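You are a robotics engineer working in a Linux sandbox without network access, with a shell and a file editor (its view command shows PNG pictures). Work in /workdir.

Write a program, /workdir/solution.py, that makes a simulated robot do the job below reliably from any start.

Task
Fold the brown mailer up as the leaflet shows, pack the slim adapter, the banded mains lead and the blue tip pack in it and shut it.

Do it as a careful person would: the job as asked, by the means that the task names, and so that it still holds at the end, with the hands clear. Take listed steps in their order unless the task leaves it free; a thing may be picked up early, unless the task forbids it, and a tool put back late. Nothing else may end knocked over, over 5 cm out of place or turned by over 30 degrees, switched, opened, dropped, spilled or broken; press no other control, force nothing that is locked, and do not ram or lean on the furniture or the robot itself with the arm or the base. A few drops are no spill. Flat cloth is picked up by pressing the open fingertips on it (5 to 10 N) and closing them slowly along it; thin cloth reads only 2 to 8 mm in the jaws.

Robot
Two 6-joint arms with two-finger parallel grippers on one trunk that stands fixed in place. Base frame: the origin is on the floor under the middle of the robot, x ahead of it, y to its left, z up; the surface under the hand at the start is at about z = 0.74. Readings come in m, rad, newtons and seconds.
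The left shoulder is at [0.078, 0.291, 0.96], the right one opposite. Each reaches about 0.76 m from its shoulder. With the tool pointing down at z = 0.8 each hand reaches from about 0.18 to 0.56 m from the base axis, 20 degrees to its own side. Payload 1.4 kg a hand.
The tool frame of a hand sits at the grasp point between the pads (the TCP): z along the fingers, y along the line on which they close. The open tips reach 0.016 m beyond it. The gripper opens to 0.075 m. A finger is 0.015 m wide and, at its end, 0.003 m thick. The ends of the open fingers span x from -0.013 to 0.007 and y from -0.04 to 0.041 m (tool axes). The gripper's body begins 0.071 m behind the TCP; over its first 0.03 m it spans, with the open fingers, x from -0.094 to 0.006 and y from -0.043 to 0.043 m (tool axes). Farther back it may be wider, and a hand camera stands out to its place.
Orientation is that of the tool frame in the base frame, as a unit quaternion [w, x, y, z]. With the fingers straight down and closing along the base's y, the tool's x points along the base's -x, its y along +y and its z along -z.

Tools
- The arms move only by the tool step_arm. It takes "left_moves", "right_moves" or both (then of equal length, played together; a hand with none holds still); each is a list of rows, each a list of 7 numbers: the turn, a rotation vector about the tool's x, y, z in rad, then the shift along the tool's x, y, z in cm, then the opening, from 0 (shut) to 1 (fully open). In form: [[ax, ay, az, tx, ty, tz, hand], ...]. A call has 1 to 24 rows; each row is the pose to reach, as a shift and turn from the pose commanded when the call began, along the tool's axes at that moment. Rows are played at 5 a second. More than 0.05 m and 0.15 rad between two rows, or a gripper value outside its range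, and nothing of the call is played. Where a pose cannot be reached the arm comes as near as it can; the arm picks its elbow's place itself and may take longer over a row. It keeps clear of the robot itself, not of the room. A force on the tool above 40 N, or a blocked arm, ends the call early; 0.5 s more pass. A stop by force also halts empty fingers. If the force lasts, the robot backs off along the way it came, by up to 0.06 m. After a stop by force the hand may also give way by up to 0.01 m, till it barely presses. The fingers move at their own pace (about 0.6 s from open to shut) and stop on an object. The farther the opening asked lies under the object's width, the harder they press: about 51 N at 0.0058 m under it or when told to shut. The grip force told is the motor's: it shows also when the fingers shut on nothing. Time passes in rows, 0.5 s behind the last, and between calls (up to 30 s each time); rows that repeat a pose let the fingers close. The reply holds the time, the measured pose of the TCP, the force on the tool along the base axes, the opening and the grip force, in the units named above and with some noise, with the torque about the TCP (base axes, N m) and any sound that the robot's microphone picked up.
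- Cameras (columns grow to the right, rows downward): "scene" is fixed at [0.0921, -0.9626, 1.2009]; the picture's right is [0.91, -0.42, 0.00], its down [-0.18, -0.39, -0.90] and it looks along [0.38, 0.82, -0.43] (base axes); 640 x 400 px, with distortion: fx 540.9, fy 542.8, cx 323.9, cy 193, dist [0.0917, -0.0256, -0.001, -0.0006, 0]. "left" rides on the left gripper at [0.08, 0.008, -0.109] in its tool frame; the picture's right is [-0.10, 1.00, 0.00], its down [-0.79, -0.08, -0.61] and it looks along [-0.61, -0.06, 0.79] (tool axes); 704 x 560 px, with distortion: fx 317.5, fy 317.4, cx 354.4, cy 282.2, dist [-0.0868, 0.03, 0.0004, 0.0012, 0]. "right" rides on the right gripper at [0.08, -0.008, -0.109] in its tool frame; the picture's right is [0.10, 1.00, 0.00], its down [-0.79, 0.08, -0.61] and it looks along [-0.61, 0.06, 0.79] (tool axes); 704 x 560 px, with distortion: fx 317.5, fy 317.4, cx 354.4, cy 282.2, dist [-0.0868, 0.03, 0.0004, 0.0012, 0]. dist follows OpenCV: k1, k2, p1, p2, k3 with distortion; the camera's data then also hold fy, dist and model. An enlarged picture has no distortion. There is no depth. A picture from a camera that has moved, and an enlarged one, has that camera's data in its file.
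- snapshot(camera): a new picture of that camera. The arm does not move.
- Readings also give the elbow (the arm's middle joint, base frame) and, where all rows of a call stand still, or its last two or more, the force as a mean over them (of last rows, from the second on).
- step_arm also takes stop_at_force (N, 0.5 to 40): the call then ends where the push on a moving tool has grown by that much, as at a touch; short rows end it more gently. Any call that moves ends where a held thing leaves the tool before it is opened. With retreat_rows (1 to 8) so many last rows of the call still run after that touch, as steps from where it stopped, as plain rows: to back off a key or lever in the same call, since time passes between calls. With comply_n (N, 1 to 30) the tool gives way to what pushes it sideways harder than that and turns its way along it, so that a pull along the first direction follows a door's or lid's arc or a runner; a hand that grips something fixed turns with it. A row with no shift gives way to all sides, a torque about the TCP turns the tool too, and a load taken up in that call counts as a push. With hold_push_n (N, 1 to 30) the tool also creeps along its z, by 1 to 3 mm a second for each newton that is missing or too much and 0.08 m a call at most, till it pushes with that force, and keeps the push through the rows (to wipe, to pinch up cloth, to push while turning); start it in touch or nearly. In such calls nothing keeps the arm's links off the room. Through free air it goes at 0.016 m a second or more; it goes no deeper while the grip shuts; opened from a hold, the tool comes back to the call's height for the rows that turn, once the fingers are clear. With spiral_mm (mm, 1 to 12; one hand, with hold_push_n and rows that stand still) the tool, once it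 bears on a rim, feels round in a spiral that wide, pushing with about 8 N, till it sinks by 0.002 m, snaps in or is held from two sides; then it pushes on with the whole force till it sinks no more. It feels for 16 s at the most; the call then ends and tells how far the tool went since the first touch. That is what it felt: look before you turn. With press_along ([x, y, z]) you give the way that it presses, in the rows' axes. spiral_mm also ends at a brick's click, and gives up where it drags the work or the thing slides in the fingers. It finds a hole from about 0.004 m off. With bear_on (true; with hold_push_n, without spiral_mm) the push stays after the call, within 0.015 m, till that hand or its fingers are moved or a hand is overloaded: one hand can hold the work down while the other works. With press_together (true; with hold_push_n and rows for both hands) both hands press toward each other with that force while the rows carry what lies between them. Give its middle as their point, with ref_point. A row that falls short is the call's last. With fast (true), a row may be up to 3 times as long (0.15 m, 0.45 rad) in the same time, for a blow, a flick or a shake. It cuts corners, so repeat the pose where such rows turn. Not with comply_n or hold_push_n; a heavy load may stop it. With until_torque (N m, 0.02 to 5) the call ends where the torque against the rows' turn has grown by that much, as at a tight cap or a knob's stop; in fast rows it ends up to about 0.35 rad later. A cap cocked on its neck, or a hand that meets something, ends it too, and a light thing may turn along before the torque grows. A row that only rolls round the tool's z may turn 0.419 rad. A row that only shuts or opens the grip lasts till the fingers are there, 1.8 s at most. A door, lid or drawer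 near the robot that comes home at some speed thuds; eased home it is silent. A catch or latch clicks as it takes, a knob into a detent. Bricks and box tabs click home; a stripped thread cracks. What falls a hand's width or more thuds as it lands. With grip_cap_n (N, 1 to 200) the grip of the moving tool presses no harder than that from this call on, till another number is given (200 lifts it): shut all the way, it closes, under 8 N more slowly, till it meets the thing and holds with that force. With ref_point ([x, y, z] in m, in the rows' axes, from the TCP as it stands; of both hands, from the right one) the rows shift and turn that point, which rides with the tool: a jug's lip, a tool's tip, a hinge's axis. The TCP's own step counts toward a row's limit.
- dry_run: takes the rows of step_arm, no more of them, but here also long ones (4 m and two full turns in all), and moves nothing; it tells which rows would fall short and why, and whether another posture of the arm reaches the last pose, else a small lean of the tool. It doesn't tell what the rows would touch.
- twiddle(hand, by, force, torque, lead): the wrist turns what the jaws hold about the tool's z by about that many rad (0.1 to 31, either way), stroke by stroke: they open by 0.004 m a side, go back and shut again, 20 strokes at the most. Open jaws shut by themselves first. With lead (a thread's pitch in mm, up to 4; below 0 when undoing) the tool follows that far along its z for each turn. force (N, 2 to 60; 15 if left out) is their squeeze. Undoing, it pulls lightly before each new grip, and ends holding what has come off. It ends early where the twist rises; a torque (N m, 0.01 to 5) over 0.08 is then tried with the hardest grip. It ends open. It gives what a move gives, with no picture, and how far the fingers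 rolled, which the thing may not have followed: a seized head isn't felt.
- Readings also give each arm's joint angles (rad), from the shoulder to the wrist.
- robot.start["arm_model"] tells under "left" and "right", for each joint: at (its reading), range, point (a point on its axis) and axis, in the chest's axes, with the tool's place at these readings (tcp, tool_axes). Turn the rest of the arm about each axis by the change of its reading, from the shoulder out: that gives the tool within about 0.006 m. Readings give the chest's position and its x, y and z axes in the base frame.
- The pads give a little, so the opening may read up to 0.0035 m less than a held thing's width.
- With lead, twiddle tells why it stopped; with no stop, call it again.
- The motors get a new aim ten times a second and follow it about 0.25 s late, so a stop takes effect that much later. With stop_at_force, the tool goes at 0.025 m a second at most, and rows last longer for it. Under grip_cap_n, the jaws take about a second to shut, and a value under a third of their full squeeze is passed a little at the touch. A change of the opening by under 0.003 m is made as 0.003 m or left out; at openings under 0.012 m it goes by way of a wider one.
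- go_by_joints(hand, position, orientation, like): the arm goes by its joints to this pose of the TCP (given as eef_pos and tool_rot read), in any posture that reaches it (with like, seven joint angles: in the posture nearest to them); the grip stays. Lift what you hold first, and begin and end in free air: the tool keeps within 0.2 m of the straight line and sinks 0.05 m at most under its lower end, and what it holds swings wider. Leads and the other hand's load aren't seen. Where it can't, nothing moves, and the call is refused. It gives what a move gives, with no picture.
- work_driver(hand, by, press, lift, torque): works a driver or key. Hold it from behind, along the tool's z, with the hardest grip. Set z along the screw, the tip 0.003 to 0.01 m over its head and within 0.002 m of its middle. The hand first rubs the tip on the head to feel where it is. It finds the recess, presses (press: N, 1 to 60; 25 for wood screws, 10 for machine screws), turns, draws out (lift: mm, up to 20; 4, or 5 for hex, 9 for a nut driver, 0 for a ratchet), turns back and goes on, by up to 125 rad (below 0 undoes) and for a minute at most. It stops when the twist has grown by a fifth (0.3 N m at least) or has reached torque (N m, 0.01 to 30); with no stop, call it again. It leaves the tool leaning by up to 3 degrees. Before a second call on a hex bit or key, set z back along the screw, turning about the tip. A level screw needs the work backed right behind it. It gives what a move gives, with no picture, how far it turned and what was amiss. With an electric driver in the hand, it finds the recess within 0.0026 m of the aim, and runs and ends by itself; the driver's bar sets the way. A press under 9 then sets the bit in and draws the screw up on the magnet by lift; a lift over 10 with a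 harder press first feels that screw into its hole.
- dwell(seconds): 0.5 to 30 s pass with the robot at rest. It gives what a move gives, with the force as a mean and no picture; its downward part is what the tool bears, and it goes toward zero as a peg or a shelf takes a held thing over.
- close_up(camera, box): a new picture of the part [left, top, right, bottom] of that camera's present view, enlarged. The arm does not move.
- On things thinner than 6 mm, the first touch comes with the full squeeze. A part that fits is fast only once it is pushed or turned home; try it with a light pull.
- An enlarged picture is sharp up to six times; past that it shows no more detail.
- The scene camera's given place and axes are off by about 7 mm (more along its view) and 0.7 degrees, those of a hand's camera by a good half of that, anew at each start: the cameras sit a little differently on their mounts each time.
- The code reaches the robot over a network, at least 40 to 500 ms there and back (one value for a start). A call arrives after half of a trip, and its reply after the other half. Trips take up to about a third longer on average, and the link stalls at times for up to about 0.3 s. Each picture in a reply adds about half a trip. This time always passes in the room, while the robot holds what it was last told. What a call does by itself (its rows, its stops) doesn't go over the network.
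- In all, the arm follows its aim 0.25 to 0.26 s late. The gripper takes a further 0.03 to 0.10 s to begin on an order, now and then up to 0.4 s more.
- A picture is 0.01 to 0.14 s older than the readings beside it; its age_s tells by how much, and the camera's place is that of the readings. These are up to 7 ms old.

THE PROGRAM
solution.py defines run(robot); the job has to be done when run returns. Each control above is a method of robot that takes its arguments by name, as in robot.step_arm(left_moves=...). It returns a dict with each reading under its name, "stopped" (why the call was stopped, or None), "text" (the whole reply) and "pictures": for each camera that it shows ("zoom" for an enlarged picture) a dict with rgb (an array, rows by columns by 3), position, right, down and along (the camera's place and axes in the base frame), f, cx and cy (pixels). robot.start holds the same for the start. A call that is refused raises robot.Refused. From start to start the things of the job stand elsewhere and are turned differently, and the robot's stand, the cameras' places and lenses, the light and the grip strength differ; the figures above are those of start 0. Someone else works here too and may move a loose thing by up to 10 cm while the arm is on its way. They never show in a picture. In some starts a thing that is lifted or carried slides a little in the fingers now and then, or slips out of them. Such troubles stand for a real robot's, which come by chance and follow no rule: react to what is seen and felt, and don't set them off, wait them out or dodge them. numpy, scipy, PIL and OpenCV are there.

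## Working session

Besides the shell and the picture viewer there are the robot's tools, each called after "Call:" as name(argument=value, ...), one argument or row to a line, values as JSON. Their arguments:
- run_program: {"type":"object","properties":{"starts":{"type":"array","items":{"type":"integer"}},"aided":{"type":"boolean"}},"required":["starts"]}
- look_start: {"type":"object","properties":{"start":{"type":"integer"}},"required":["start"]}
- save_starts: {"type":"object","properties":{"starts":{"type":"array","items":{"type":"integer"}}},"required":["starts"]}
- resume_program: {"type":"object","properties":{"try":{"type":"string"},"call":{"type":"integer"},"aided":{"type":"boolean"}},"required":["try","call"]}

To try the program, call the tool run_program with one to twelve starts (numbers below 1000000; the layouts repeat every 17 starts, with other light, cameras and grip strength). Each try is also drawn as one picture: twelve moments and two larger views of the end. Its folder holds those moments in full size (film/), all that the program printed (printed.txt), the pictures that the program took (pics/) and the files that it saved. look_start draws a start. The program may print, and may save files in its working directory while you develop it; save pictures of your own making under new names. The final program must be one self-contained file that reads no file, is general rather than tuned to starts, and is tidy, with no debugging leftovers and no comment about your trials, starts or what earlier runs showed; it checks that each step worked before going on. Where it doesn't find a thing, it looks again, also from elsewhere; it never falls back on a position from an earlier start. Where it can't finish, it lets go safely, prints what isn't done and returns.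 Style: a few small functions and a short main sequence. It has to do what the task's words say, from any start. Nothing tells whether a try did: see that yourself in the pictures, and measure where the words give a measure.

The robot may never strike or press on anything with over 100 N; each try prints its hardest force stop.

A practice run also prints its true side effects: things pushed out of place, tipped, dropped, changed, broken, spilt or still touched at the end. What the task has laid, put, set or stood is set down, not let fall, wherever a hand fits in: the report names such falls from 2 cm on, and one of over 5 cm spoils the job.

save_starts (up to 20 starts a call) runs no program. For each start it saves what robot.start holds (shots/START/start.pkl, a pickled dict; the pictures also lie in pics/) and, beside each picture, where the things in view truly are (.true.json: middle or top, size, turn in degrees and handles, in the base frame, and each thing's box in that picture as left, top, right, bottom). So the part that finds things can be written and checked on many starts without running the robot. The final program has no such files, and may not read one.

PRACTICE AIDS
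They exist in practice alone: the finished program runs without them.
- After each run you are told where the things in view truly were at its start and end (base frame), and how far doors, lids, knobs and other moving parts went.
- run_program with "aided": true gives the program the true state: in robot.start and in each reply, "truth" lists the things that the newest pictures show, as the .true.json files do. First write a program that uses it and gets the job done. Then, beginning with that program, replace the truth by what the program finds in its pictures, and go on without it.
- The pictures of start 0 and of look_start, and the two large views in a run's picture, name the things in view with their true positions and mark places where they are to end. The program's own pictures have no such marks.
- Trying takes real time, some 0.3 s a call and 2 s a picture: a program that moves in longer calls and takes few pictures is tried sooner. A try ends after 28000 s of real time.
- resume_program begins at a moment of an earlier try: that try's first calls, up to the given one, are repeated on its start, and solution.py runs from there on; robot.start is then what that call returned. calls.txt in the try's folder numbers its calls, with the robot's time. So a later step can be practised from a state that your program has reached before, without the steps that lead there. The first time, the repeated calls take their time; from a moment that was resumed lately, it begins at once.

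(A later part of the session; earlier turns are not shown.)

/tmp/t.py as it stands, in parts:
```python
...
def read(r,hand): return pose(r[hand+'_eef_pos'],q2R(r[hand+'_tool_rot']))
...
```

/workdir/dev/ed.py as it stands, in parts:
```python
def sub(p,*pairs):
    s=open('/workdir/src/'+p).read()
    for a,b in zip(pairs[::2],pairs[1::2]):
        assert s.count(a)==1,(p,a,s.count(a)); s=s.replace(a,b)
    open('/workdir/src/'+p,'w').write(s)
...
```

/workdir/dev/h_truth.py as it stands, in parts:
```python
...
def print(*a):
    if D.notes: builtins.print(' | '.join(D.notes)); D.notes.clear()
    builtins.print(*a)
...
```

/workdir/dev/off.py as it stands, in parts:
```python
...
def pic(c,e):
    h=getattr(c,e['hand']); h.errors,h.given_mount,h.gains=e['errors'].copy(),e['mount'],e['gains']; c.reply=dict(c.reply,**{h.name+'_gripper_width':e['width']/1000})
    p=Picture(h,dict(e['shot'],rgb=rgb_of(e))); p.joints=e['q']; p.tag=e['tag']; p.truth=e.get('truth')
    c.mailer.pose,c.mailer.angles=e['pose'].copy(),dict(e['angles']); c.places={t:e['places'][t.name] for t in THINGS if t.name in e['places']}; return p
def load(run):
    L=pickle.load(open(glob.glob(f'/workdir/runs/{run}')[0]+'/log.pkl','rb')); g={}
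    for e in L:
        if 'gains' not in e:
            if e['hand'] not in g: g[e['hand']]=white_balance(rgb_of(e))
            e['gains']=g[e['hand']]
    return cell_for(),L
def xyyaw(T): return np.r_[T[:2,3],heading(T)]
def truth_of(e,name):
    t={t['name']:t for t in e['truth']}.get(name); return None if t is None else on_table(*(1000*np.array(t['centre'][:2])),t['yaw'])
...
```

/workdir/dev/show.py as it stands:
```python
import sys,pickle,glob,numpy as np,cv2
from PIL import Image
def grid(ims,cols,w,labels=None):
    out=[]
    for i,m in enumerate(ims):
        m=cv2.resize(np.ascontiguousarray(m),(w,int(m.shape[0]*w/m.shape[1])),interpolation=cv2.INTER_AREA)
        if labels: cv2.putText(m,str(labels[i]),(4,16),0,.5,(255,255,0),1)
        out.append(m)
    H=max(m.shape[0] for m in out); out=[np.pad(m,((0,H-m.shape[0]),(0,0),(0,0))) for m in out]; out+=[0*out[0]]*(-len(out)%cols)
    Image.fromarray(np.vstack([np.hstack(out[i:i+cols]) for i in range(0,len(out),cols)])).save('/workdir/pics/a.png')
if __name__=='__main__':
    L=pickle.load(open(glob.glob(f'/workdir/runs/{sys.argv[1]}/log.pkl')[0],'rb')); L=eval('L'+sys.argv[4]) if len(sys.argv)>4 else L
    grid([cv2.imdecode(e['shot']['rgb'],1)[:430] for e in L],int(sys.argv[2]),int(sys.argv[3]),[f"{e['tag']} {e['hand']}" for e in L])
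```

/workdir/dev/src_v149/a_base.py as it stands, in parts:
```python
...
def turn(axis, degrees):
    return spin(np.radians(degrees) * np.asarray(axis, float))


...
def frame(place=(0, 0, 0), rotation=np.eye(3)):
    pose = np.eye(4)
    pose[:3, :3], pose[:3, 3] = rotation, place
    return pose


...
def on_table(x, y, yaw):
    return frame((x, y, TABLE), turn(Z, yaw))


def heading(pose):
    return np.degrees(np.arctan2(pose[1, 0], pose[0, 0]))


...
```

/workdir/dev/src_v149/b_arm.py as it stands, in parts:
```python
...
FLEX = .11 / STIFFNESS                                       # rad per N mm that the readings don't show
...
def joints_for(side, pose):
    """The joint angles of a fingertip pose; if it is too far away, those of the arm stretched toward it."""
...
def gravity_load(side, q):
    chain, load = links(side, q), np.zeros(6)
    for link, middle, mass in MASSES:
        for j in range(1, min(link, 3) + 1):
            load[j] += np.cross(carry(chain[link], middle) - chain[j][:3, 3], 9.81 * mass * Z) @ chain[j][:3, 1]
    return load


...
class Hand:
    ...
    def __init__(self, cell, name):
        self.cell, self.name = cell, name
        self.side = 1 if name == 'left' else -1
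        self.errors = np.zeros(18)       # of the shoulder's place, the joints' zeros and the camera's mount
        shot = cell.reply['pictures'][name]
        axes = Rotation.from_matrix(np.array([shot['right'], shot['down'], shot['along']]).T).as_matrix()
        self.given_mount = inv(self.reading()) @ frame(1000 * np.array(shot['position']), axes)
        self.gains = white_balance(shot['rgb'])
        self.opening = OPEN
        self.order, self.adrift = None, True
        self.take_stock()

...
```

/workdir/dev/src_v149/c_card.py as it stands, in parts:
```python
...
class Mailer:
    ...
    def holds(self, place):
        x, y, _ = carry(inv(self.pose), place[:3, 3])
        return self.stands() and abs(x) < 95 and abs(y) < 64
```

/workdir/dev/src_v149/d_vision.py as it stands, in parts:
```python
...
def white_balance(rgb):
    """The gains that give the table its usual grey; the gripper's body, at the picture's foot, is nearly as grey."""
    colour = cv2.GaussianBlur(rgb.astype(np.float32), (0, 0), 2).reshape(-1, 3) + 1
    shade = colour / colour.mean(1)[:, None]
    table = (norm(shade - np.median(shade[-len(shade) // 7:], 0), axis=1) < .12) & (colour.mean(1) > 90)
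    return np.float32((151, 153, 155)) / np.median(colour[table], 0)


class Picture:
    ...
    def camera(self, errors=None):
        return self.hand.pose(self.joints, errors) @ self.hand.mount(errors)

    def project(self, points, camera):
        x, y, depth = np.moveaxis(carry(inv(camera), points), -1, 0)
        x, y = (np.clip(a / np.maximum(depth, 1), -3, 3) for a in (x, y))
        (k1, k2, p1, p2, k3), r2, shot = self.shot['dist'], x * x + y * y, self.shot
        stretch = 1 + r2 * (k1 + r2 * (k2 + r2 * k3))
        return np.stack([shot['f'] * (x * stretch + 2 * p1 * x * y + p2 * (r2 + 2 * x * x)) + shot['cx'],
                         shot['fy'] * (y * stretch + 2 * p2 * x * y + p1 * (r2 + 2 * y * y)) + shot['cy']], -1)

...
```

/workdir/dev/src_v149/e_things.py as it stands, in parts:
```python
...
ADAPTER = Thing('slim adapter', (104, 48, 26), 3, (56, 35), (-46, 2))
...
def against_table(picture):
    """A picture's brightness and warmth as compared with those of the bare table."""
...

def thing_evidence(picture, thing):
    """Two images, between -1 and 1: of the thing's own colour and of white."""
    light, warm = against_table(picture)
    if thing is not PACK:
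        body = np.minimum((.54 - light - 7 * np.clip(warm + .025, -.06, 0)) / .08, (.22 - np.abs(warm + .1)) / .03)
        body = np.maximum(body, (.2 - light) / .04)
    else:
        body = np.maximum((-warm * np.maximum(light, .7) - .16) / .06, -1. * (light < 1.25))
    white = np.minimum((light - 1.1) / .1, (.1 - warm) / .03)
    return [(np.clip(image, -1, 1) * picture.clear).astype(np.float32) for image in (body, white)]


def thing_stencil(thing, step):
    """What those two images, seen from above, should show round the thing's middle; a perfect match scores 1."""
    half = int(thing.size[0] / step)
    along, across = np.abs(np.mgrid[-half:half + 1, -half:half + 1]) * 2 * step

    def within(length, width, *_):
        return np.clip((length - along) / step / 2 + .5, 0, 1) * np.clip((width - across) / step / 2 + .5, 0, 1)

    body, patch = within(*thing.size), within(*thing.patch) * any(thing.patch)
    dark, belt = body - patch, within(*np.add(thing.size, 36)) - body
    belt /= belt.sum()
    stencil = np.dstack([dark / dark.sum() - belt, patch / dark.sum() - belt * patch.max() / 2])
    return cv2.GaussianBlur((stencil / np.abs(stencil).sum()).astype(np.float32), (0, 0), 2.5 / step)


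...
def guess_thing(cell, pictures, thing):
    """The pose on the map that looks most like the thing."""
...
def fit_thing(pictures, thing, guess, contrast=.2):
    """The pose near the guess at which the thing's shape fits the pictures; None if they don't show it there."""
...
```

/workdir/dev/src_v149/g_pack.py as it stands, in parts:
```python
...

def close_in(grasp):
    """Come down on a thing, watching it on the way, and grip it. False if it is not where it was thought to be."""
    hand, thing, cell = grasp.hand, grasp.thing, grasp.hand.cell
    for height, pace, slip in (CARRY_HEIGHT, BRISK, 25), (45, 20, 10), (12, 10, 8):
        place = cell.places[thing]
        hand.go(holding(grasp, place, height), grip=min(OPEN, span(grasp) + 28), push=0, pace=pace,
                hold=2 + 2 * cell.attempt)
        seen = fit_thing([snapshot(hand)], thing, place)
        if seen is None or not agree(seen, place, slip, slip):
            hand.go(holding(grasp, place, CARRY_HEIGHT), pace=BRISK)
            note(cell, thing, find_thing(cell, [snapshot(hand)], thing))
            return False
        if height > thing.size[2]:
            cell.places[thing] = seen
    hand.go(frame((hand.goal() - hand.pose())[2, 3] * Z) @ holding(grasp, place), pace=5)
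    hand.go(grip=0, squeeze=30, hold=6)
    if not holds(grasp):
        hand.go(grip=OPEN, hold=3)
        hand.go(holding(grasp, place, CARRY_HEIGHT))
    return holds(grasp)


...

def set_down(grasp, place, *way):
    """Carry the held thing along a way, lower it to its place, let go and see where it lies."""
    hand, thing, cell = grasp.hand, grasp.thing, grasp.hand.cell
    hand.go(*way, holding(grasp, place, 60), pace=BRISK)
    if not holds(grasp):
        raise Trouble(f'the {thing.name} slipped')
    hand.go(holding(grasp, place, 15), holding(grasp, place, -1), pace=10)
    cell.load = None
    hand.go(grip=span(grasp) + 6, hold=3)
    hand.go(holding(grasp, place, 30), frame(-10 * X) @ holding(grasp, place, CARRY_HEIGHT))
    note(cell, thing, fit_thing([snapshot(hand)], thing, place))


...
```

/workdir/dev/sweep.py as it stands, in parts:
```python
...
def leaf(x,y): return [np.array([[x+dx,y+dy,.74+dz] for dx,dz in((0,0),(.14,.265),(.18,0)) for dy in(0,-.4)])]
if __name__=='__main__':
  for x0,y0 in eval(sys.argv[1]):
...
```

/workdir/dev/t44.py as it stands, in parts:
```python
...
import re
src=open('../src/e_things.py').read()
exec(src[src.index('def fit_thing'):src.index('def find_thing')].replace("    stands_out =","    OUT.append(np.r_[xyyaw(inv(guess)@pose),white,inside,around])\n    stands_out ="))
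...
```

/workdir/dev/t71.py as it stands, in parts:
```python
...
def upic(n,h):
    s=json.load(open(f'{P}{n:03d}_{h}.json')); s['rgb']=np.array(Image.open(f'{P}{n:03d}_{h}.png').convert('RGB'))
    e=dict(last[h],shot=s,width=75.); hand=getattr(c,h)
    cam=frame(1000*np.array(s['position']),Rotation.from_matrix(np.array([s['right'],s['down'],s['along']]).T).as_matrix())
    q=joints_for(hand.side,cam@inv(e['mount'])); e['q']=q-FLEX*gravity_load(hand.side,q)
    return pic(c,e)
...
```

```bash
cd /workdir && cat dev/off.py && cat src/d_vision.py | sed -n 1,140p && ls runs/149_start59/pics | sed -n 1,200p | tr '\n' ' ' && cat runs/149_start59/printed.txt
```

```text
"""offline helpers: exec this file to load the program's parts and logged pictures"""
import sys,glob,pickle,time,numpy as np
from show import grid
np.set_printoptions(precision=2,suppress=True,linewidth=200,legacy='1.25')
exec(''.join(open(f).read() for f in sorted(glob.glob('/workdir/src/[a-z]_*.py'))))
class FakeRobot:
    Refused=RuntimeError
    def __init__(s,start): s.start=start
def cell_for(start=0): return Cell(FakeRobot(pickle.load(open('/workdir/shots/0/start.pkl','rb'))))
def rgb_of(e): return e['shot']['rgb'] if e['shot']['rgb'].ndim==3 else cv2.imdecode(e['shot']['rgb'],1)
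def pic(c,e):
    h=getattr(c,e['hand']); h.errors,h.given_mount,h.gains=e['errors'].copy(),e['mount'],e['gains']; c.reply=dict(c.reply,**{h.name+'_gripper_width':e['width']/1000})
    p=Picture(h,dict(e['shot'],rgb=rgb_of(e))); p.joints=e['q']; p.tag=e['tag']; p.truth=e.get('truth')
    c.mailer.pose,c.mailer.angles=e['pose'].copy(),dict(e['angles']); c.places={t:e['places'][t.name] for t in THINGS if t.name in e['places']}; return p
def load(run):
    L=pickle.load(open(glob.glob(f'/workdir/runs/{run}')[0]+'/log.pkl','rb')); g={}
    for e in L:
        if 'gains' not in e:
            if e['hand'] not in g: g[e['hand']]=white_balance(rgb_of(e))
            e['gains']=g[e['hand']]
    return cell_for(),L
def xyyaw(T): return np.r_[T[:2,3],heading(T)]
def truth_of(e,name):
    t={t['name']:t for t in e['truth']}.get(name); return None if t is None else on_table(*(1000*np.array(t['centre'][:2])),t['yaw'])
def draw(p,camera,angles,k=2):
    im=cv2.resize(p.shot['rgb'],None,fx=k,fy=k,interpolation=cv2.INTER_CUBIC)
    for u,v in outline(p,camera,angles)[2]: cv2.circle(im,(int(k*u+k/2),int(k*v+k/2)),k,(0,255,0),-1)
    cs,_=cv2.findContours(p.clear.astype(np.uint8),cv2.RETR_LIST,cv2.CHAIN_APPROX_SIMPLE); cv2.drawContours(im,[k*c for c in cs],-1,(255,0,0),1)
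    return im[:410*k]

# ---------------------------------------------------------------- pictures

CELL = 4.                                   # mm a cell of the table's map
MAP_X, MAP_Y = np.arange(100, 780, CELL), np.arange(-660, 680, CELL)
FINGER_HULL = [(x, y, z) for z, back, wedge in ((17, 4, -7), (-37, 15, -50), (-60, 24, -97))
               for x in (7, wedge) for y in (0, back)]


def white_balance(rgb):
    """The gains that give the table its usual grey; the gripper's body, at the picture's foot, is nearly as grey."""
    colour = cv2.GaussianBlur(rgb.astype(np.float32), (0, 0), 2).reshape(-1, 3) + 1
    shade = colour / colour.mean(1)[:, None]
    table = (norm(shade - np.median(shade[-len(shade) // 7:], 0), axis=1) < .12) & (colour.mean(1) > 90)
    return np.float32((151, 153, 155)) / np.median(colour[table], 0)


class Picture:
    """A hand camera's picture, with the joint readings at which it was taken."""

    def __init__(self, hand, shot):
        self.hand, self.joints, self.width, self.shot = hand, hand.joints(), hand.width, shot
        colour = cv2.GaussianBlur(shot['rgb'].astype(np.float32), (0, 0), .8) * hand.gains + 1
        self.grey = colour.mean(2)
        self.warm = (colour[..., 0] - colour[..., 2]) / (colour[..., 0] + colour[..., 2])
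        self.green = colour[..., 1] / self.grey - 1
        self.clear = self.unhidden()

    def camera(self, errors=None):
        return self.hand.pose(self.joints, errors) @ self.hand.mount(errors)

    def project(self, points, camera):
        x, y, depth = np.moveaxis(carry(inv(camera), points), -1, 0)
        x, y = (np.clip(a / np.maximum(depth, 1), -3, 3) for a in (x, y))
        (k1, k2, p1, p2, k3), r2, shot = self.shot['dist'], x * x + y * y, self.shot
        stretch = 1 + r2 * (k1 + r2 * (k2 + r2 * k3))
        return np.stack([shot['f'] * (x * stretch + 2 * p1 * x * y + p2 * (r2 + 2 * x * x)) + shot['cx'],
                         shot['fy'] * (y * stretch + 2 * p2 * x * y + p1 * (r2 + 2 * y * y)) + shot['cy']], -1)

    def unhidden(self):
        """1 where the hand's own fingers and body are not in the way."""
        clear = np.ones(self.grey.shape, np.uint8)
        for sign in 1, -1:
            finger = (np.array(FINGER_HULL) + self.width / 2 * Y) * (1, sign, 1) - TIP[:3, 3]
            cv2.fillConvexPoly(clear, cv2.convexHull(self.project(finger, self.hand.mount()).astype(np.int32)), 0)
        clear[int(.7 * len(clear)):] = 0
        return cv2.erode(clear, np.ones((13, 13), np.uint8), borderValue=0).astype(np.float32)

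    def from_above(self, image, height, xs=MAP_X, ys=MAP_Y):
        """An image of this camera, laid on a level plane at this height over the table."""
        grid = np.stack(np.broadcast_arrays(xs[:, None], ys, TABLE + height), -1)
        return sample(image, self.project(grid, self.camera()))

    def brownness(self):
        """1 on card and 0 on the grey table, whatever the light."""
        return np.clip((self.warm - .04) / .16, 0, 1) * (np.abs(self.green) < .09)


def sample(image, pixels):
    return cv2.remap(image, pixels.astype(np.float32), None, cv2.INTER_LINEAR)


def snapshot(hand):
    return Picture(hand, hand.cell.call('snapshot', camera=hand.name)['pictures'][hand.name])


def best_match(evidence, stencil, yaws):
    """Where on the map a stencil fits best, and turned how: its score and its pose."""
    found, half = [], len(stencil) // 2
    for yaw in yaws:
        rotation = turn(Z, yaw)[:2, :2]
        turned = cv2.warpAffine(stencil, np.c_[rotation, half - rotation @ (half, half)], stencil.shape[:2],
                                flags=cv2.WARP_INVERSE_MAP + cv2.INTER_LINEAR)
        score = np.atleast_3d(cv2.filter2D(evidence, -1, turned, borderType=cv2.BORDER_CONSTANT)).sum(2)
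        i, j = np.unravel_index(score.argmax(), score.shape)
        found.append((score[i, j], MAP_X[i], MAP_Y[j], yaw))
    score, *place = max(found)
    return score, on_table(*place)


def sum_within(image, shapes):
    """The sum of an image within the convex hulls of these sets of pixels."""
    mask = np.zeros(image.shape, np.uint8)
    for pixels in shapes:
        cv2.fillConvexPoly(mask, cv2.convexHull(np.round(8 * pixels).astype(np.int32)), 1, shift=3)
    return cv2.mean(image, mask)[0] * cv2.countNonZero(mask)


def climb(score, x, steps, halvings):
    """Go uphill from x, one coordinate at a time, with ever smaller steps."""
    best = score(x)
    for _ in range(halvings + 1):
        before = -np.inf
        while best > before:
            before = best
            for step in np.r_[np.diag(steps), -np.diag(steps)]:
                if (found := score(x + step)) > best:
                    x, best = x + step, found
        steps = steps / 2
    return x


# ---------------------------------------------------------------- finding the mailer

Sighting = namedtuple('Sighting', 'picture camera weight')   # a camera's pose in the flat blank's frame
TIP_CORNERS = (6.5, -39, 2), (6.5, 39, 2)
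ERROR_SIZES = np.repeat([10, .012, .05, .05, 4, .006], 3)


def rim(panel, spacing=5):
    """Points round a panel, and the directions that lead out of it there."""
    points, outward = [], []
    for a, b in zip(panel.corners, np.roll(panel.corners, -1, 0)):
        count = int(norm(b - a) / spacing) + 1
        points += [(*(a + (b - a) * (k + .5) / count), CARD / 2) for k in range(count)]
        outward += [np.cross((*(b - a) / norm(b - a), 0), Z)] * count
    return np.array(points), np.array(outward)


RIMS = {name: rim(panel) for name, panel in PANELS.items()}
RIM_POINTS, RIM_OUTWARD = (np.vstack(part) for part in zip(*RIMS.values()))
RIM_PANEL = np.repeat(np.arange(len(RIMS)), [len(points) for points, _ in RIMS.values()])


def blank_stencil():
    """The flat blank on the map's grid: 1 inside it and -1 in a belt round it."""
    half = int(360 / CELL)
    inside = np.zeros((2 * half + 1,) * 2, np.float32)
    for panel in PANELS.values():
        cv2.fillPoly(inside, [np.round(np.array(panel.corners)[:, ::-1] / CELL + half).astype(np.int32)], 1)
    return 2 * inside - cv2.dilate(inside, np.ones((17, 17), np.uint8))


def find_blank(pictures):
    """The flat blank's rough pose."""
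    evidence = sum(p.from_above((2 * p.brownness() - 1) * p.clear, CARD) for p in pictures)
    return best_match(np.clip(evidence, -2, 2), blank_stencil(), range(0, 360, 4))[1]


def outline(picture, camera):
000_left.json 000_left.png 000_right.json 000_right.png 000_scene.json 000_scene.png 002_left.json 002_left.png 003_right.json 003_right.png 008_left.json 008_left.png 009_right.json 009_right.png 012_left.json 012_left.png 013_right.json 013_right.png 016_left.json 016_left.png 017_right.json 017_right.png 020_left.json 020_left.png 021_right.json 021_right.png 023_left.json 023_left.png 024_right.json 024_right.png 028_left.json 028_left.png 031_left.json 031_left.png 033_left.json 033_left.png 044_left.json 044_left.png 050_left.json 050_left.png 052_left.json 052_left.png 055_left.json 055_left.png 065_left.json 065_left.png 070_right.json 070_right.png 073_right.json 073_right.png 075_right.json 075_right.png 085_right.json 085_right.png 102_left.json 102_left.png 103_right.json 103_right.png 105_left.json 105_left.png 106_right.json 106_right.png 109_left.json 109_left.png 110_right.json 110_right.png 112_left.json 112_left.png 113_right.json 113_right.png 115_left.json 115_left.png 116_right.json 116_right.png 129_left.json 129_left.png 130_right.json 130_right.png 132_left.json 132_left.png 133_right.json 133_right.png 136_left.json 136_left.png 137_right.json 137_right.png 139_left.json 139_left.png 140_right.json 140_right.png 142_left.json 142_left.png 143_right.json 143_right.png 155_left.json 155_left.png 156_right.json 156_right.png 167_left.json 167_left.png 168_right.json 168_right.png 178_left.json 178_left.png 179_right.json 179_right.png 189_left.json 189_left.png 190_right.json 190_right.png 200_left.json 200_left.png 201_right.json 201_right.png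 212_left.json 212_left.png 213_right.json 213_right.png 232_left.json 232_left.png 233_right.json 233_right.png 256_left.json 256_left.png 257_right.json 257_right.png 278_left.json 278_left.png 279_right.json 279_right.png 299_left.json 299_left.png 300_right.json 300_right.png 311_left.json 311_left.png 312_right.json 312_right.png 332_left.json 332_left.png 333_right.json 333_right.png 353_left.json 353_left.png 354_right.json 354_right.png 370_right.json 370_right.png 408_left.json 408_left.png 409_right.json 409_right.png 416_left.json 416_left.png 454_left.json 454_left.png 455_right.json 455_right.png 472_left.json 472_left.png 473_right.json 473_right.png 477_left.json 477_left.png 479_left.json 479_left.png 484_left.json 484_left.png 486_left.json 486_left.png 489_left.json 489_left.png 490_right.json 490_right.png 492_left.json 492_left.png 493_right.json 493_right.png 498_left.json 498_left.png 500_left.json 500_left.png 503_left.json 503_left.png 504_right.json 504_right.png 506_left.json 506_left.png 507_right.json 507_right.png 513_left.json 513_left.png 515_left.json 515_left.png 518_left.json 518_left.png 519_right.json 519_right.png 521_left.json 521_left.png Stopped because could not pack the slim adapter. The mailer is not packed, not shut.
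```

```bash
cd /workdir && ls runs | tail -60 | tr '\n' ' '; sed -n 425,475p runs/149_start59/calls.txt | cut -c1-200
```

```text
142_start16 142_start18 142_start26 142_start3 142_start30 142_start31 142_start32 142_start39 142_start51 143_start17 143_start26 143_start31 143_start32 143_start39 143_start51 144_start17 144_start26 144_start30 144_start31 144_start32 144_start51 145_start17 145_start26 145_start31 145_start32 146_start52 146_start53 146_start54 146_start55 146_start56 146_start57 146_start58 146_start60 146_start65 146_start68 147_start68 148_start34 148_start35 148_start36 148_start37 148_start38 148_start39 148_start40 148_start41 148_start42 148_start43 148_start44 148_start45 149_start59 149_start61 149_start62 149_start63 149_start64 149_start66 149_start67 149_start71 149_start73 149_start77 149_start82 149_start85 425 824.2 s step_arm
426 824.6 s snapshot
427 826.3 s step_arm
428 826.8 s snapshot
429 828.9 s step_arm
430 832.6 s step_arm
431 836.9 s step_arm
432 837.4 s snapshot
433 839.0 s step_arm
434 839.4 s snapshot
435 843.9 s step_arm
436 846.1 s step_arm
437 846.5 s snapshot
438 847.2 s snapshot
439 850.2 s step_arm
440 850.6 s snapshot
441 851.3 s snapshot
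442 855.2 s step_arm
443 857.3 s step_arm
444 859.3 s step_arm
445 864.2 s step_arm
446 864.7 s snapshot
447 866.4 s step_arm
448 866.8 s snapshot
449 871.2 s step_arm
450 873.4 s step_arm
451 873.8 s snapshot
452 874.5 s snapshot
453 877.5 s step_arm
454 877.9 s snapshot
455 878.6 s snapshot
456 882.5 s step_arm
457 884.4 s step_arm
458 886.4 s step_arm
459 891.5 s step_arm
460 891.9 s snapshot
461 893.6 s step_arm
462 894.0 s snapshot
463 898.4 s step_arm
464 900.6 s step_arm
465 901.0 s snapshot
466 901.7 s snapshot
467 904.6 s step_arm
468 905.1 s snapshot
469 905.8 s snapshot
470 909.7 s step_arm
471 911.6 s step_arm
472 913.5 s step_arm
473 919.0 s step_arm
474 919.5 s snapshot
475 921.2 s step_arm
```

```bash
cd /workdir/dev && cat > t73.py <<'EOF'
exec(open('off.py').read())
import json
from PIL import Image
c,L=load('147_start68')
last={e['hand']:e for e in L}
P='/workdir/runs/149_start59/pics/'
def upic(n,h,P=P):
    s=json.load(open(f'{P}{n:03d}_{h}.json')); s['rgb']=np.array(Image.open(f'{P}{n:03d}_{h}.png').convert('RGB'))
    g=white_balance(np.array(Image.open(f'{P}000_{h}.png').convert('RGB')))
    e=dict(last[h],shot=s,width=75.,gains=g,errors=np.zeros(18)); hand=getattr(c,h)
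    cam=frame(1000*np.array(s['position']),Rotation.from_matrix(np.array([s['right'],s['down'],s['along']]).T).as_matrix())
    q=joints_for(hand.side,cam@inv(e['mount'])); e['q']=q-FLEX*gravity_load(hand.side,q)
    return pic(c,e)
if __name__=='__main__':
    ims=[]
    for n in 477,479,484,486,498,500:
        p=upic(n,'left'); c.places={}
        g=guess_thing(c,[p],ADAPTER); 
        print(n,xyyaw(g),[None if r is None else xyyaw(r) for r in (fit_thing([p],ADAPTER,g),fit_thing([p],ADAPTER,on_table(352,519,87)))])
        b,w=thing_evidence(p,ADAPTER)
        ims.append(p.shot['rgb'][:430]); ims.append(np.repeat((127+127*b).astype(np.uint8)[:430,:,None],3,2))
    grid(ims[:8],2,704)
EOF
python3 t73.py
```

```text
477 [344. 512.  90.] [array([339., 509.,  91.]), array([338.94, 508.67,  90.5 ])]
479 [344. 512.  90.] [array([339.5, 509. ,  91. ]), array([339.44, 508.64,  91.5 ])]
484 [340. 508.  90.] [None, None]
486 [340. 508.  90.] [None, None]
498 [340. 508.  90.] [None, None]
500 [340. 508.  90.] [None, None]
```

View /workdir/pics/a.png

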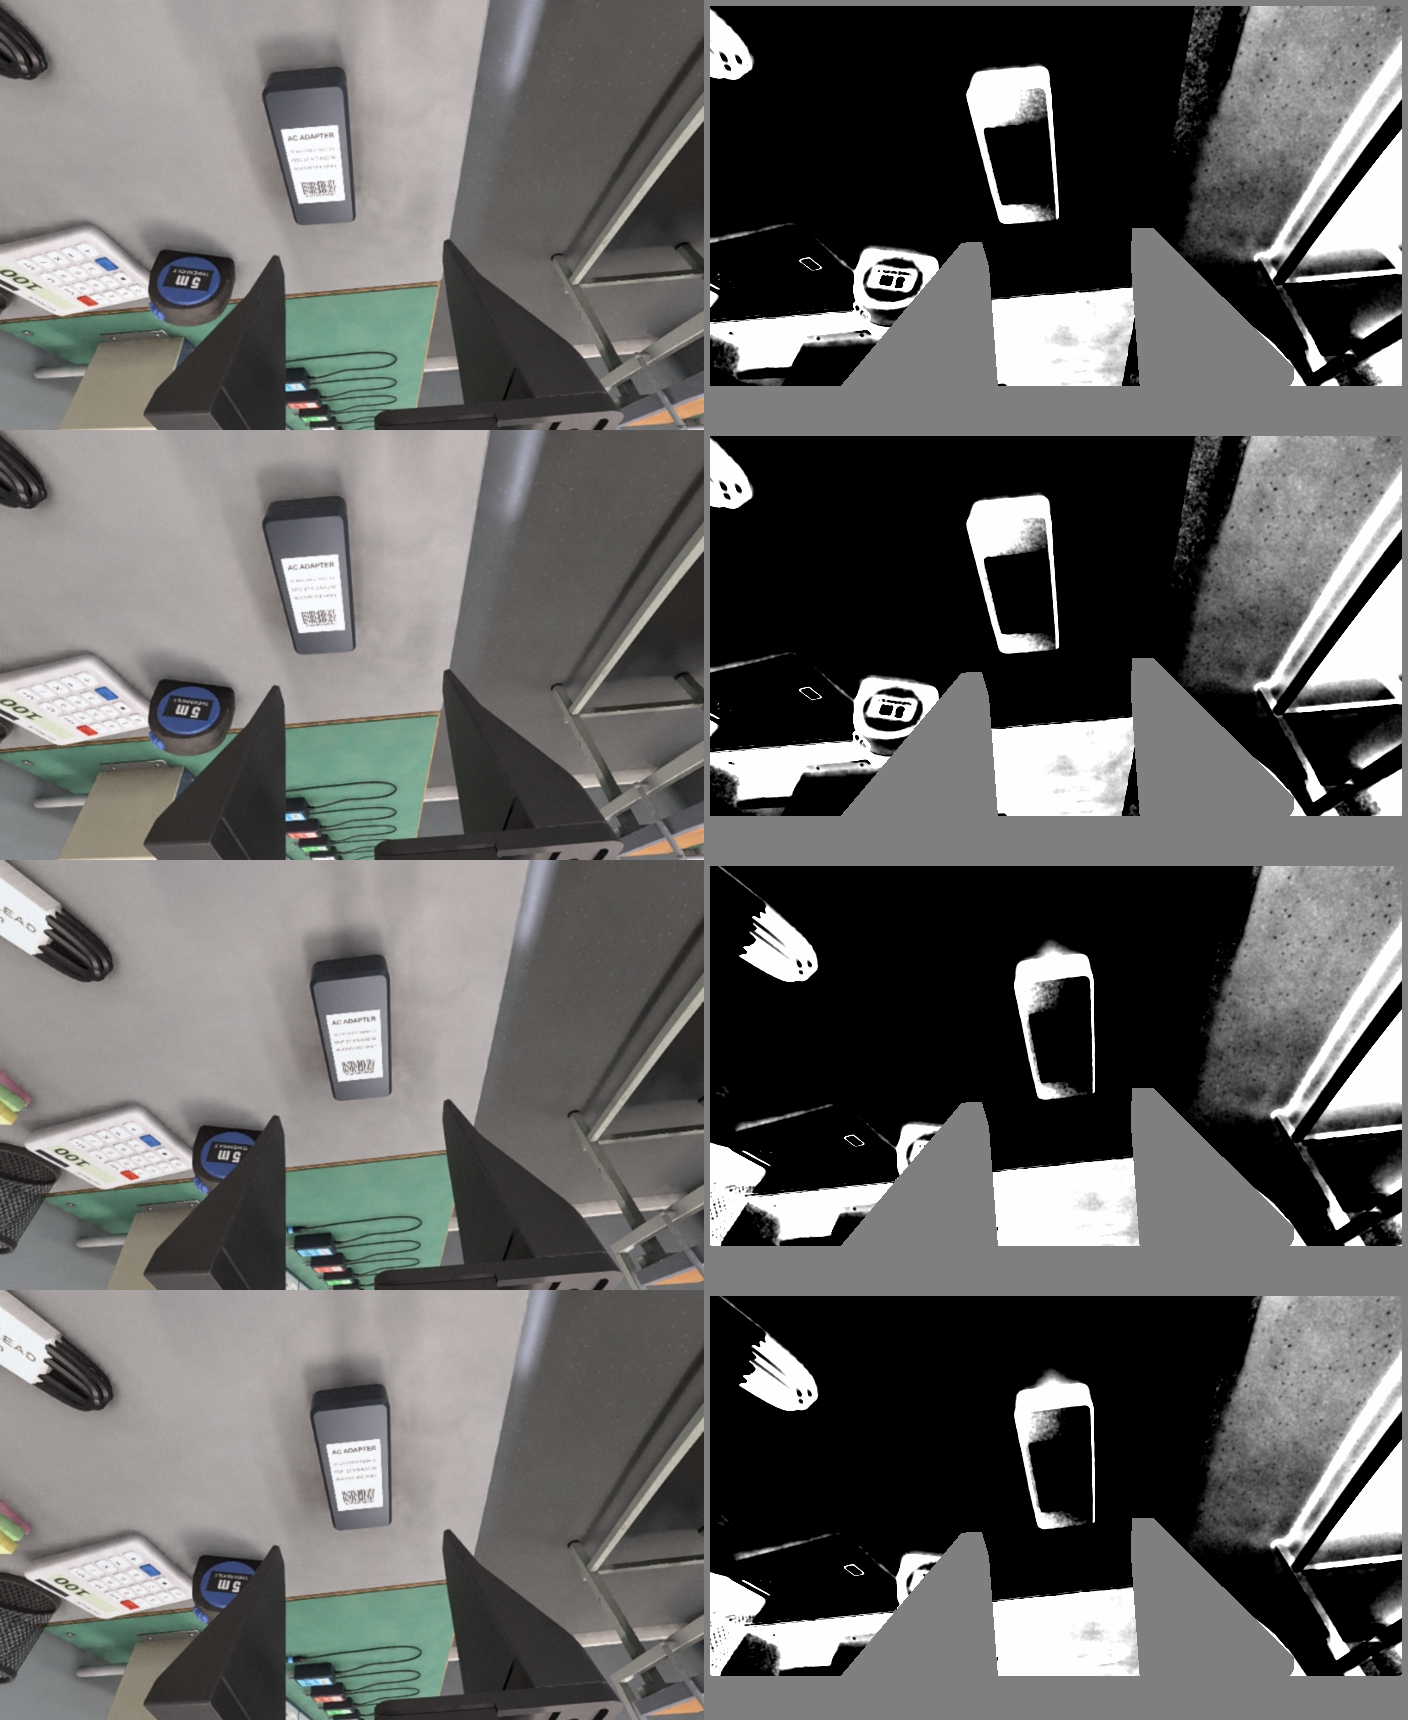

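```bash
cd /workdir/dev && cat > t74.py <<'EOF'
exec(open('t73.py').read().split("if __name__")[0])
for n,pts in (484,[(350,130),(370,135),(335,130),(375,228),(360,230),(250,130),(420,130),(360,165),(350,75),(520,60)]),(486,[(350,130),(370,135),(335,130),(375,228),(360,230),(250,130),(420,130)]):
    p=upic(n,'left'); l,w=against_table(p)
    for u,v in pts: print(n,u,v,l[v-2:v+3,u-2:u+3].mean().round(2),w[v-2:v+3,u-2:u+3].mean().round(3),w[v-3:v+4,u-3:u+4].std().round(3),p.green[v,u].round(3))
ims=[]
for n in 484,498:
    p=upic(n,'left'); l,w=against_table(p)
    ims+= [np.repeat(np.clip(l*160,0,255).astype(np.uint8)[:430,:,None],3,2),np.repeat(np.clip(128-w*1000,0,255).astype(np.uint8)[:430,:,None],3,2)]
grid(ims,2,704)
EOF
python3 t74.py; ls t6*.py t7*.py; grep -l fit_thing *.py
```

```text
484 350 130 0.79 -0.057 0.002 -0.025
484 370 135 0.87 -0.05 0.001 -0.019
484 335 130 0.74 -0.06 0.002 -0.024
484 375 228 0.79 -0.046 0.001 -0.026
484 360 230 0.71 -0.047 0.002 -0.019
484 250 130 1.05 -0.001 0.001 -0.004
484 420 130 1.04 0.002 0.001 -0.003
484 360 165 1.51 -0.032 0.003 0.001
484 350 75 0.69 -0.007 0.002 -0.005
484 520 60 0.95 -0.056 0.013 -0.021
486 350 130 0.78 -0.057 0.002 -0.023
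486 370 135 0.87 -0.053 0.001 -0.022
486 335 130 0.74 -0.059 0.002 -0.029
486 375 228 0.79 -0.048 0.002 -0.025
486 360 230 0.71 -0.05 0.002 -0.023
486 250 130 1.05 -0.0 0.001 -0.003
486 420 130 1.04 0.003 0.001 -0.007
t6.py
t60.py
t61.py
t7.py
t70.py
t71.py
t72.py
t73.py
t74.py
t75.py
final_v136.py
final_v139.py
final_v146.py
final_v149.py
t18.py
t28.py
t30.py
t34.py
t44.py
t72.py
t73.py
```

View /workdir/pics/a.png

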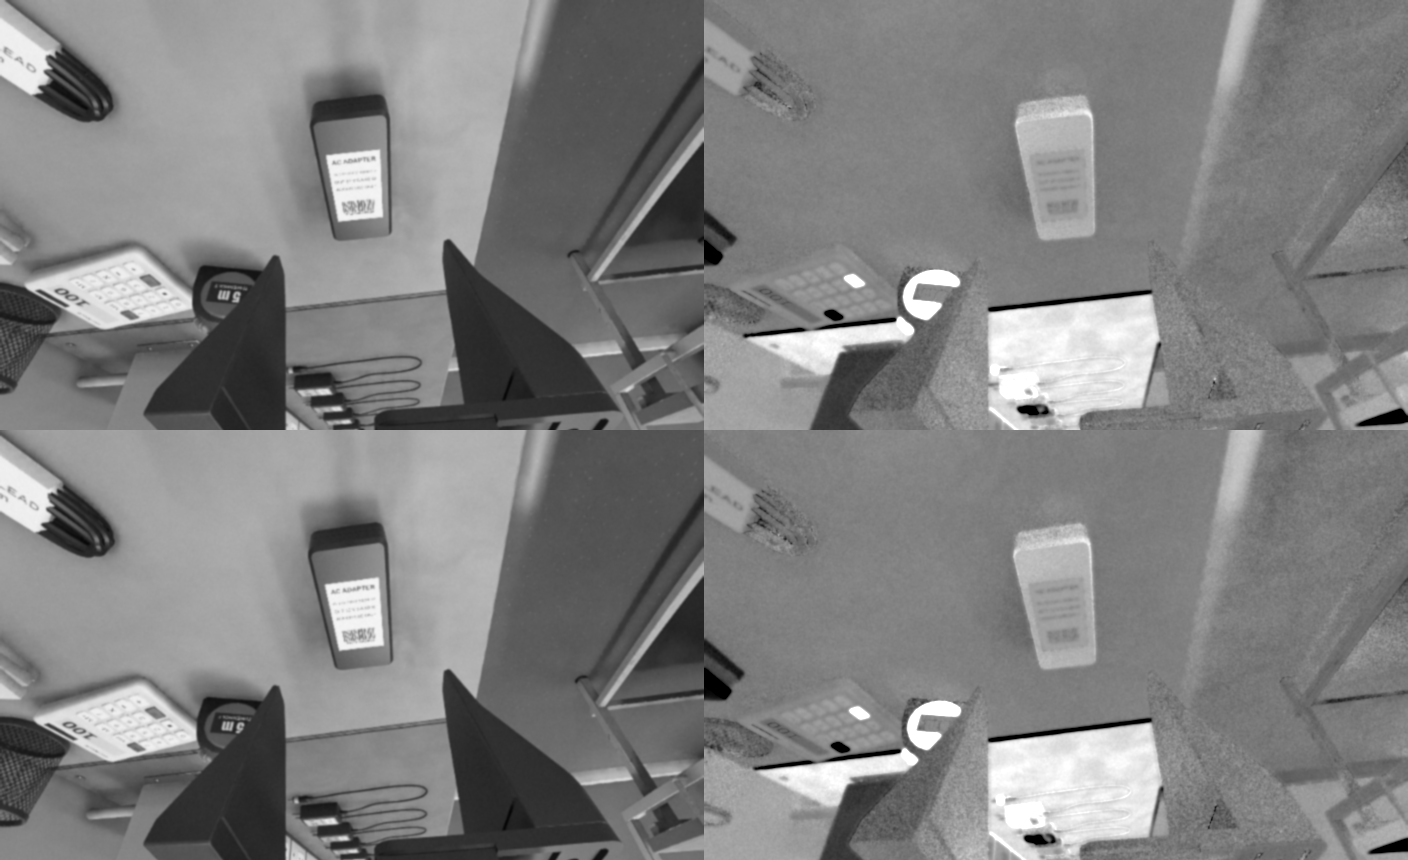

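```bash
cd /workdir && nproc && python3 - <<'EOF'
exec(open('dev/ed.py').read())
sub('e_things.py',"""        body = np.maximum(body, (.2 - light) / .04)
""","""        sheen = np.minimum.reduce([(-.033 - warm) / .012, (warm + .12) / .02, (1.05 - light) / .08])
        body = np.maximum.reduce([body, (.2 - light) / .04, np.minimum(sheen, 2. * (thing is ADAPTER) - 1)])
""")
EOF
cd dev && cat > t76.py <<'EOF'
exec(open('off.py').read())
import multiprocessing as mp, os
new_ev=thing_evidence
src=open('/workdir/dev/src_v149/e_things.py').read()
exec(src[src.index('def thing_evidence'):src.index('def thing_stencil')].replace('def thing_evidence','def old_ev'))
def err(r,t):
    if r is None: return None
    s=inv(t)@r; return round(float(norm(s[:2,3])),1),round(abs((heading(s)+90)%180-90),1)
def job(run):
    global thing_evidence
    cv2.setNumThreads(1)
    try: c,L=load(run)
    except Exception as e: return []
    out=[]
    for e in L:
        if not e.get('truth'): continue
        if not any(k in str(e['tag']) for k in ('close_in','set_down','pick','park','pack')): continue
        names=[t['name'] for t in e['truth']]
        nm=[n for n in names if 'adapter' in n and 'slim' in n]
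        if not nm: continue
        t=truth_of(e,nm[0]); p=pic(c,e)
        px=p.project(t[:3,3][None]+[0,0,13],p.camera())[0]
        if not (150<px[0]<550 and 40<px[1]<330) or norm(p.camera()[:3,3]-t[:3,3])>330: continue
        rs=[]
        for thing_evidence in old_ev,new_ev:
            g=t@frame((3,-3,0),turn(Z,3))
            far=t@frame((40,70,0),turn(Z,20))
            rs.append((err(fit_thing([p],ADAPTER,g),t),err(fit_thing([p],ADAPTER,far),t)))
        out.append((run,e['call'],str(e['tag']),c.mailer.holds(t),rs))
    return out
runs=[os.path.basename(os.path.dirname(f)) for f in sorted(glob.glob('/workdir/runs/14[0-8]_*/log.pkl'))]
with mp.Pool(os.cpu_count()) as P: R=sum(P.map(job,runs,1),[])
print(len(runs),len(R))
for boxed in 0,1:
  for k in 0,1:
    a=[r[4][k][0] for r in R if r[3]==boxed]; ok=np.array([x for x in a if x]); print('boxed',boxed,'new' if k else 'old','n',len(a),'none',sum(x is None for x in a),ok.mean(0),np.percentile(ok,95,0),'false far',sum(1 for r in R if r[3]==boxed and r[4][k][1] and r[4][k][1][0]>12))
for r in R:
    a,b=r[4][0][0],r[4][1][0]
    if (a is None)!=(b is None) or (a and b and abs(a[0]-b[0])>1.5): print(r)
EOF
python3 t73.py; time timeout 200 python3 t76.py
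```

```text
2
477 [340. 512.  90.] [array([340. , 509.5,  90. ]), array([340.47, 509.09,  90.5 ])]
479 [340. 512.  90.] [array([340.5, 509.5,  91.5]), array([340.49, 509.59,  90.5 ])]
484 [340. 512.  90.] [array([339. , 509.5,  90. ]), array([339.47, 509.14,  91.  ])]
486 [340. 512.  90.] [array([339.5, 509.5,  89.5]), array([339.49, 509.64,  89.  ])]
498 [340. 512.  90.] [array([339. , 509. ,  91.5]), array([338.97, 509.17,  90.  ])]
500 [340. 512.  90.] [array([339.5, 509. ,  90. ]), array([339.47, 509.14,  90.  ])]
40 76
boxed 0 old n 40 none 0 [8.22 1.11] [16.8  3. ] false far 7
boxed 0 new n 40 none 0 [8.23 1.07] [16.9  3. ] false far 7
boxed 1 old n 36 none 0 [7.23 1.24] [15.28  3.  ] false far 16
boxed 1 new n 36 none 0 [7.23 1.24] [15.28  3.  ] false far 16
real	0m24.260s
user	0m43.266s
sys	0m3.054s
```

```bash
cd /workdir && cat runs/149_start82/printed.txt; sed -n 520,575p runs/149_start82/calls.txt | tr '\n' ';'; echo; ls runs/149_start82/film; for d in runs/149_* runs/146_*; do echo $d $(tail -1 $d/calls.txt); done; cat src/e_track.py | sed -n 1,200p | grep -n "def look" -A32; grep -n "def rest" -A14 src/*.py; cat dev/mk.py; grep -n "def square_box" -B30 -A32 src/h_fold.py
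```

```text
park: stopped in row 1 (left hand): the force on the tool passed its limit at 40 N (the readings are from after the stop); the commanded pose is now the measured one
pack: stopped in row 1 (left hand): the held thing left the tool; the commanded pose is now the measured one
lower_lid: a place is out of the left hand's reach
lower_lid: a place is out of the left hand's reach
lower_lid: a place is out of the left hand's reach
lower_lid: a place is out of the left hand's reach
Stopped because the step "lower lid" would not work. The mailer is not shut.
520 840.5 s step_arm;521 842.5 s step_arm;522 844.4 s step_arm;523 847.6 s step_arm;524 847.7 s snapshot;525 847.9 s snapshot;526 852.5 s step_arm;527 854.1 s step_arm;528 855.9 s step_arm;529 860.8 s step_arm;530 862.4 s step_arm;531 864.0 s step_arm;532 865.9 s step_arm;533 868.1 s step_arm;534 871.7 s step_arm;535 871.8 s snapshot;536 872.0 s snapshot;537 878.2 s step_arm;538 879.5 s step_arm;539 881.1 s step_arm;540 882.5 s step_arm;541 884.3 s step_arm;542 886.0 s step_arm;543 888.2 s step_arm;544 889.8 s step_arm;545 891.5 s step_arm;546 893.1 s step_arm;547 895.5 s step_arm;548 896.8 s step_arm;549 898.0 s step_arm;550 899.6 s step_arm;551 902.9 s step_arm;552 903.0 s snapshot;553 903.2 s snapshot;554 906.0 s step_arm;555 907.2 s step_arm;556 908.9 s step_arm;557 910.5 s step_arm;558 912.0 s step_arm;559 913.1 s step_arm;560 913.2 s snapshot;561 913.4 s snapshot;562 915.9 s step_arm;563 917.1 s step_arm;564 918.7 s step_arm;565 920.4 s step_arm;566 921.8 s step_arm;567 922.9 s step_arm;568 923.0 s snapshot;569 923.2 s snapshot;570 925.4 s step_arm;571 926.6 s step_arm;572 928.2 s step_arm;573 930.0 s step_arm;574 931.4 s step_arm;575 932.4 s step_arm;
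00_0s.png
01_41s.png
02_81s.png
03_121s.png
04_170s.png
05_242s.png
06_304s.png
07_422s.png
08_579s.png
09_716s.png
10_838s.png
11_951s.png
runs/149_start59 525 1019.4 s step_arm
runs/149_start61 581 920.6 s snapshot
runs/149_start62 543 1051.5 s snapshot
runs/149_start63 510 864.3 s snapshot
runs/149_start64 564 924.4 s snapshot
runs/149_start66 551 885.5 s snapshot
runs/149_start67 530 931.3 s snapshot
runs/149_start71 543 1052.5 s snapshot
runs/149_start73 572 981.5 s snapshot
runs/149_start77 519 866.9 s snapshot
runs/149_start82 590 951.1 s step_arm
runs/149_start85 555 962.1 s snapshot
runs/146_start52 514 777.5 s snapshot
runs/146_start53 536 876.9 s snapshot
runs/146_start54 516 839.2 s snapshot
runs/146_start55 561 1041.4 s snapshot
runs/146_start56 533 852.0 s snapshot
runs/146_start57 567 1028.0 s snapshot
runs/146_start58 505 958.0 s snapshot
runs/146_start60 515 817.5 s snapshot
runs/146_start65 533 834.1 s snapshot
runs/146_start68 618 1047.5 s step_arm
83:def look(cell, expected=(), hands=()):
84-    """Rest the hands and see where the mailer stands, and how far the creases are folded that should now be so."""
85-    mailer, hands = cell.mailer, hands or cell.hands
86-    expected = dict(expected, front=dict(expected).get('front', mailer.angles['front']))
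87-    for shift in (0, 0, 0), (0, 0, 45), (30, 0, 20):
88-        rest(*hands, shift=shift)
89-        found = fit_mailer([snapshot(hand) for hand in hands], mailer.pose, mailer.angles, expected)
90-        for hand in hands:
91-            hand.anchor()
92-        if found:
93-            mailer.pose, mailer.angles = found
94-            return
95-    raise Trouble('the mailer was lost from sight')
src/h_fold.py:4:def rest(*hands, shift=(0, 0, 0)):
src/h_fold.py-5-    """Lift the open hands clear of the mailer, to where their cameras see all of it."""
src/h_fold.py-6-    poses = [hand.at(180, -45, 200, aim(-85, 8, 6), within=frame(shift) @ hand.cell.station) for hand in hands]
src/h_fold.py-7-    move(*(hand.to(pose, grip=OPEN, push=0) for hand, pose in zip(hands, poses)), pace=BRISK, squeeze=200)
src/h_fold.py-8-
src/h_fold.py-9-
src/h_fold.py-10-def press(hand, x, y, tool, force, z=0):
src/h_fold.py-11-    """Hold the card down with shut fingers."""
src/h_fold.py-12-    hand.go(hand.at(x, y, z + 22, tool), pace=BRISK, hold=0)
src/h_fold.py-13-    hand.go(hand.at(x, y, z + 1, tool), pace=6, hold=0)
src/h_fold.py-14-    hand.go(push=-force * Z, least=3, hold=0)
src/h_fold.py-15-
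src/h_fold.py-16-
src/h_fold.py-17-def lift(hand, height):
src/h_fold.py-18-    hand.go(push=0, relax=True, least=2, hold=0)
"""usage: mk.py HARNESS [first last [run ...]]  -> solution.py ; 'final' for the plain program"""
import sys,glob,pickle
src='\n\n\n'.join(open(f).read().strip('\n') for f in sorted(glob.glob('/workdir/src/[a-z]_*.py')))+'\n'; a=sys.argv[1:]
if a[0]!='final':
    first,last=(int(a[1]),int(a[2])) if len(a)>1 else (0,99); sts={}
    for r in a[3:]:
        st=pickle.load(open(f'/workdir/runs/{r}/states.pkl','rb'))[first]; print(r,'resume at call',st['call'])
        sts[next(float(l.split()[1]) for l in open(f'/workdir/runs/{r}/calls.txt') if l.split()[:1]==[str(st['call'])])]=st
    src+=open('/workdir/dev/harness.py').read()+f'FIRST,LAST={first},{last}\nSTATES=pickle.loads({pickle.dumps(sts)!r})\n'+open('/workdir/dev/h_truth.py').read()+('' if a[0]=='truth' else open(f'/workdir/dev/h_{a[0]}.py').read())
compile(src,'s','exec'); open('/workdir/solution.py','w').write(src)
265-def click_wall(hand):
266-    """Tip the rolled wall inward, so that its tabs drop into their slots, and let go of it."""
267-    hand.go(push=-8 * Z, grip=0, squeeze=20, least=2, hold=0)
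268-    for lean in 8, 15:
269-        hand.go(hand.at(100 + polar(lean, 25)[1], -12, 19, aim(-90, -lean, 24)), hold=2)
270-    hand.go(hand.at(100, -12, 22, aim(-90, 0, 24)), push=0, least=2, hold=0)
271-    hand.go(grip=FINGER, hold=2)
272-    hand.go(hand.at(100, -12, 100, aim(-90, 0, 24)), pace=BRISK, hold=0)
273-
274-
275-def fold_side(hand):
276-    """Roll a side flap into a wall and lock it, while the other hand holds the mailer."""
277-    helper, cell = hand.other, hand.cell
278-    if cell.mailer.angles[f'{helper.name} outer wall'] > 80:
279-        hold_wall(helper)
280-    else:
281-        if cell.mailer.angles['front'] < 80:
282-            right_front(hand)
283-            look(cell, {'back': 0, 'floor': 0})
284-        raise_back(helper)
285-    look(cell, {'back': 90, 'floor': 0}, [hand])
286-    if cell.mailer.angles['back'] < 82:
287-        raise Trouble('the back wall is not upright')
288-    if cell.mailer.angles[f'{hand.name} wall top'] < 20:
289-        crease_flap(hand)
290-    roll_wall(hand)
291-    click_wall(hand)
292-    leave_wall(helper)
293-
294-
295:def square_box(*hands):
296-    """Slide the folded mailer back to the working place by both its side walls."""
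297-    cell = hands[0].cell
298-    for hand in hands:
299-        hold_wall(hand)
300-    move(*(h.to(push=-2 * Z) for h in hands), least=2, hold=0)
301-    shift, cell.mailer.pose = cell.station @ inv(cell.mailer.pose), cell.station
302-    move(*(h.to(shift @ h.goal()) for h in hands), pace=(8, 2), hold=2)
303-    for hand in hands:
304-        leave_wall(hand)
305-
306-
307-def seat_walls(*hands):
308-    """Press both locked side walls right down, so that their tops lie level."""
309-    for hand in hands:
310-        hand.go(hand.at(110, -30, 125, aim(-90, 0, 20)), grip=0, pace=BRISK, hold=0)
311-        press(hand, 98, -15, aim(-90, 0, 20), 12, WALL)
312-    for hand in hands:
313-        lift(hand, 50)
```

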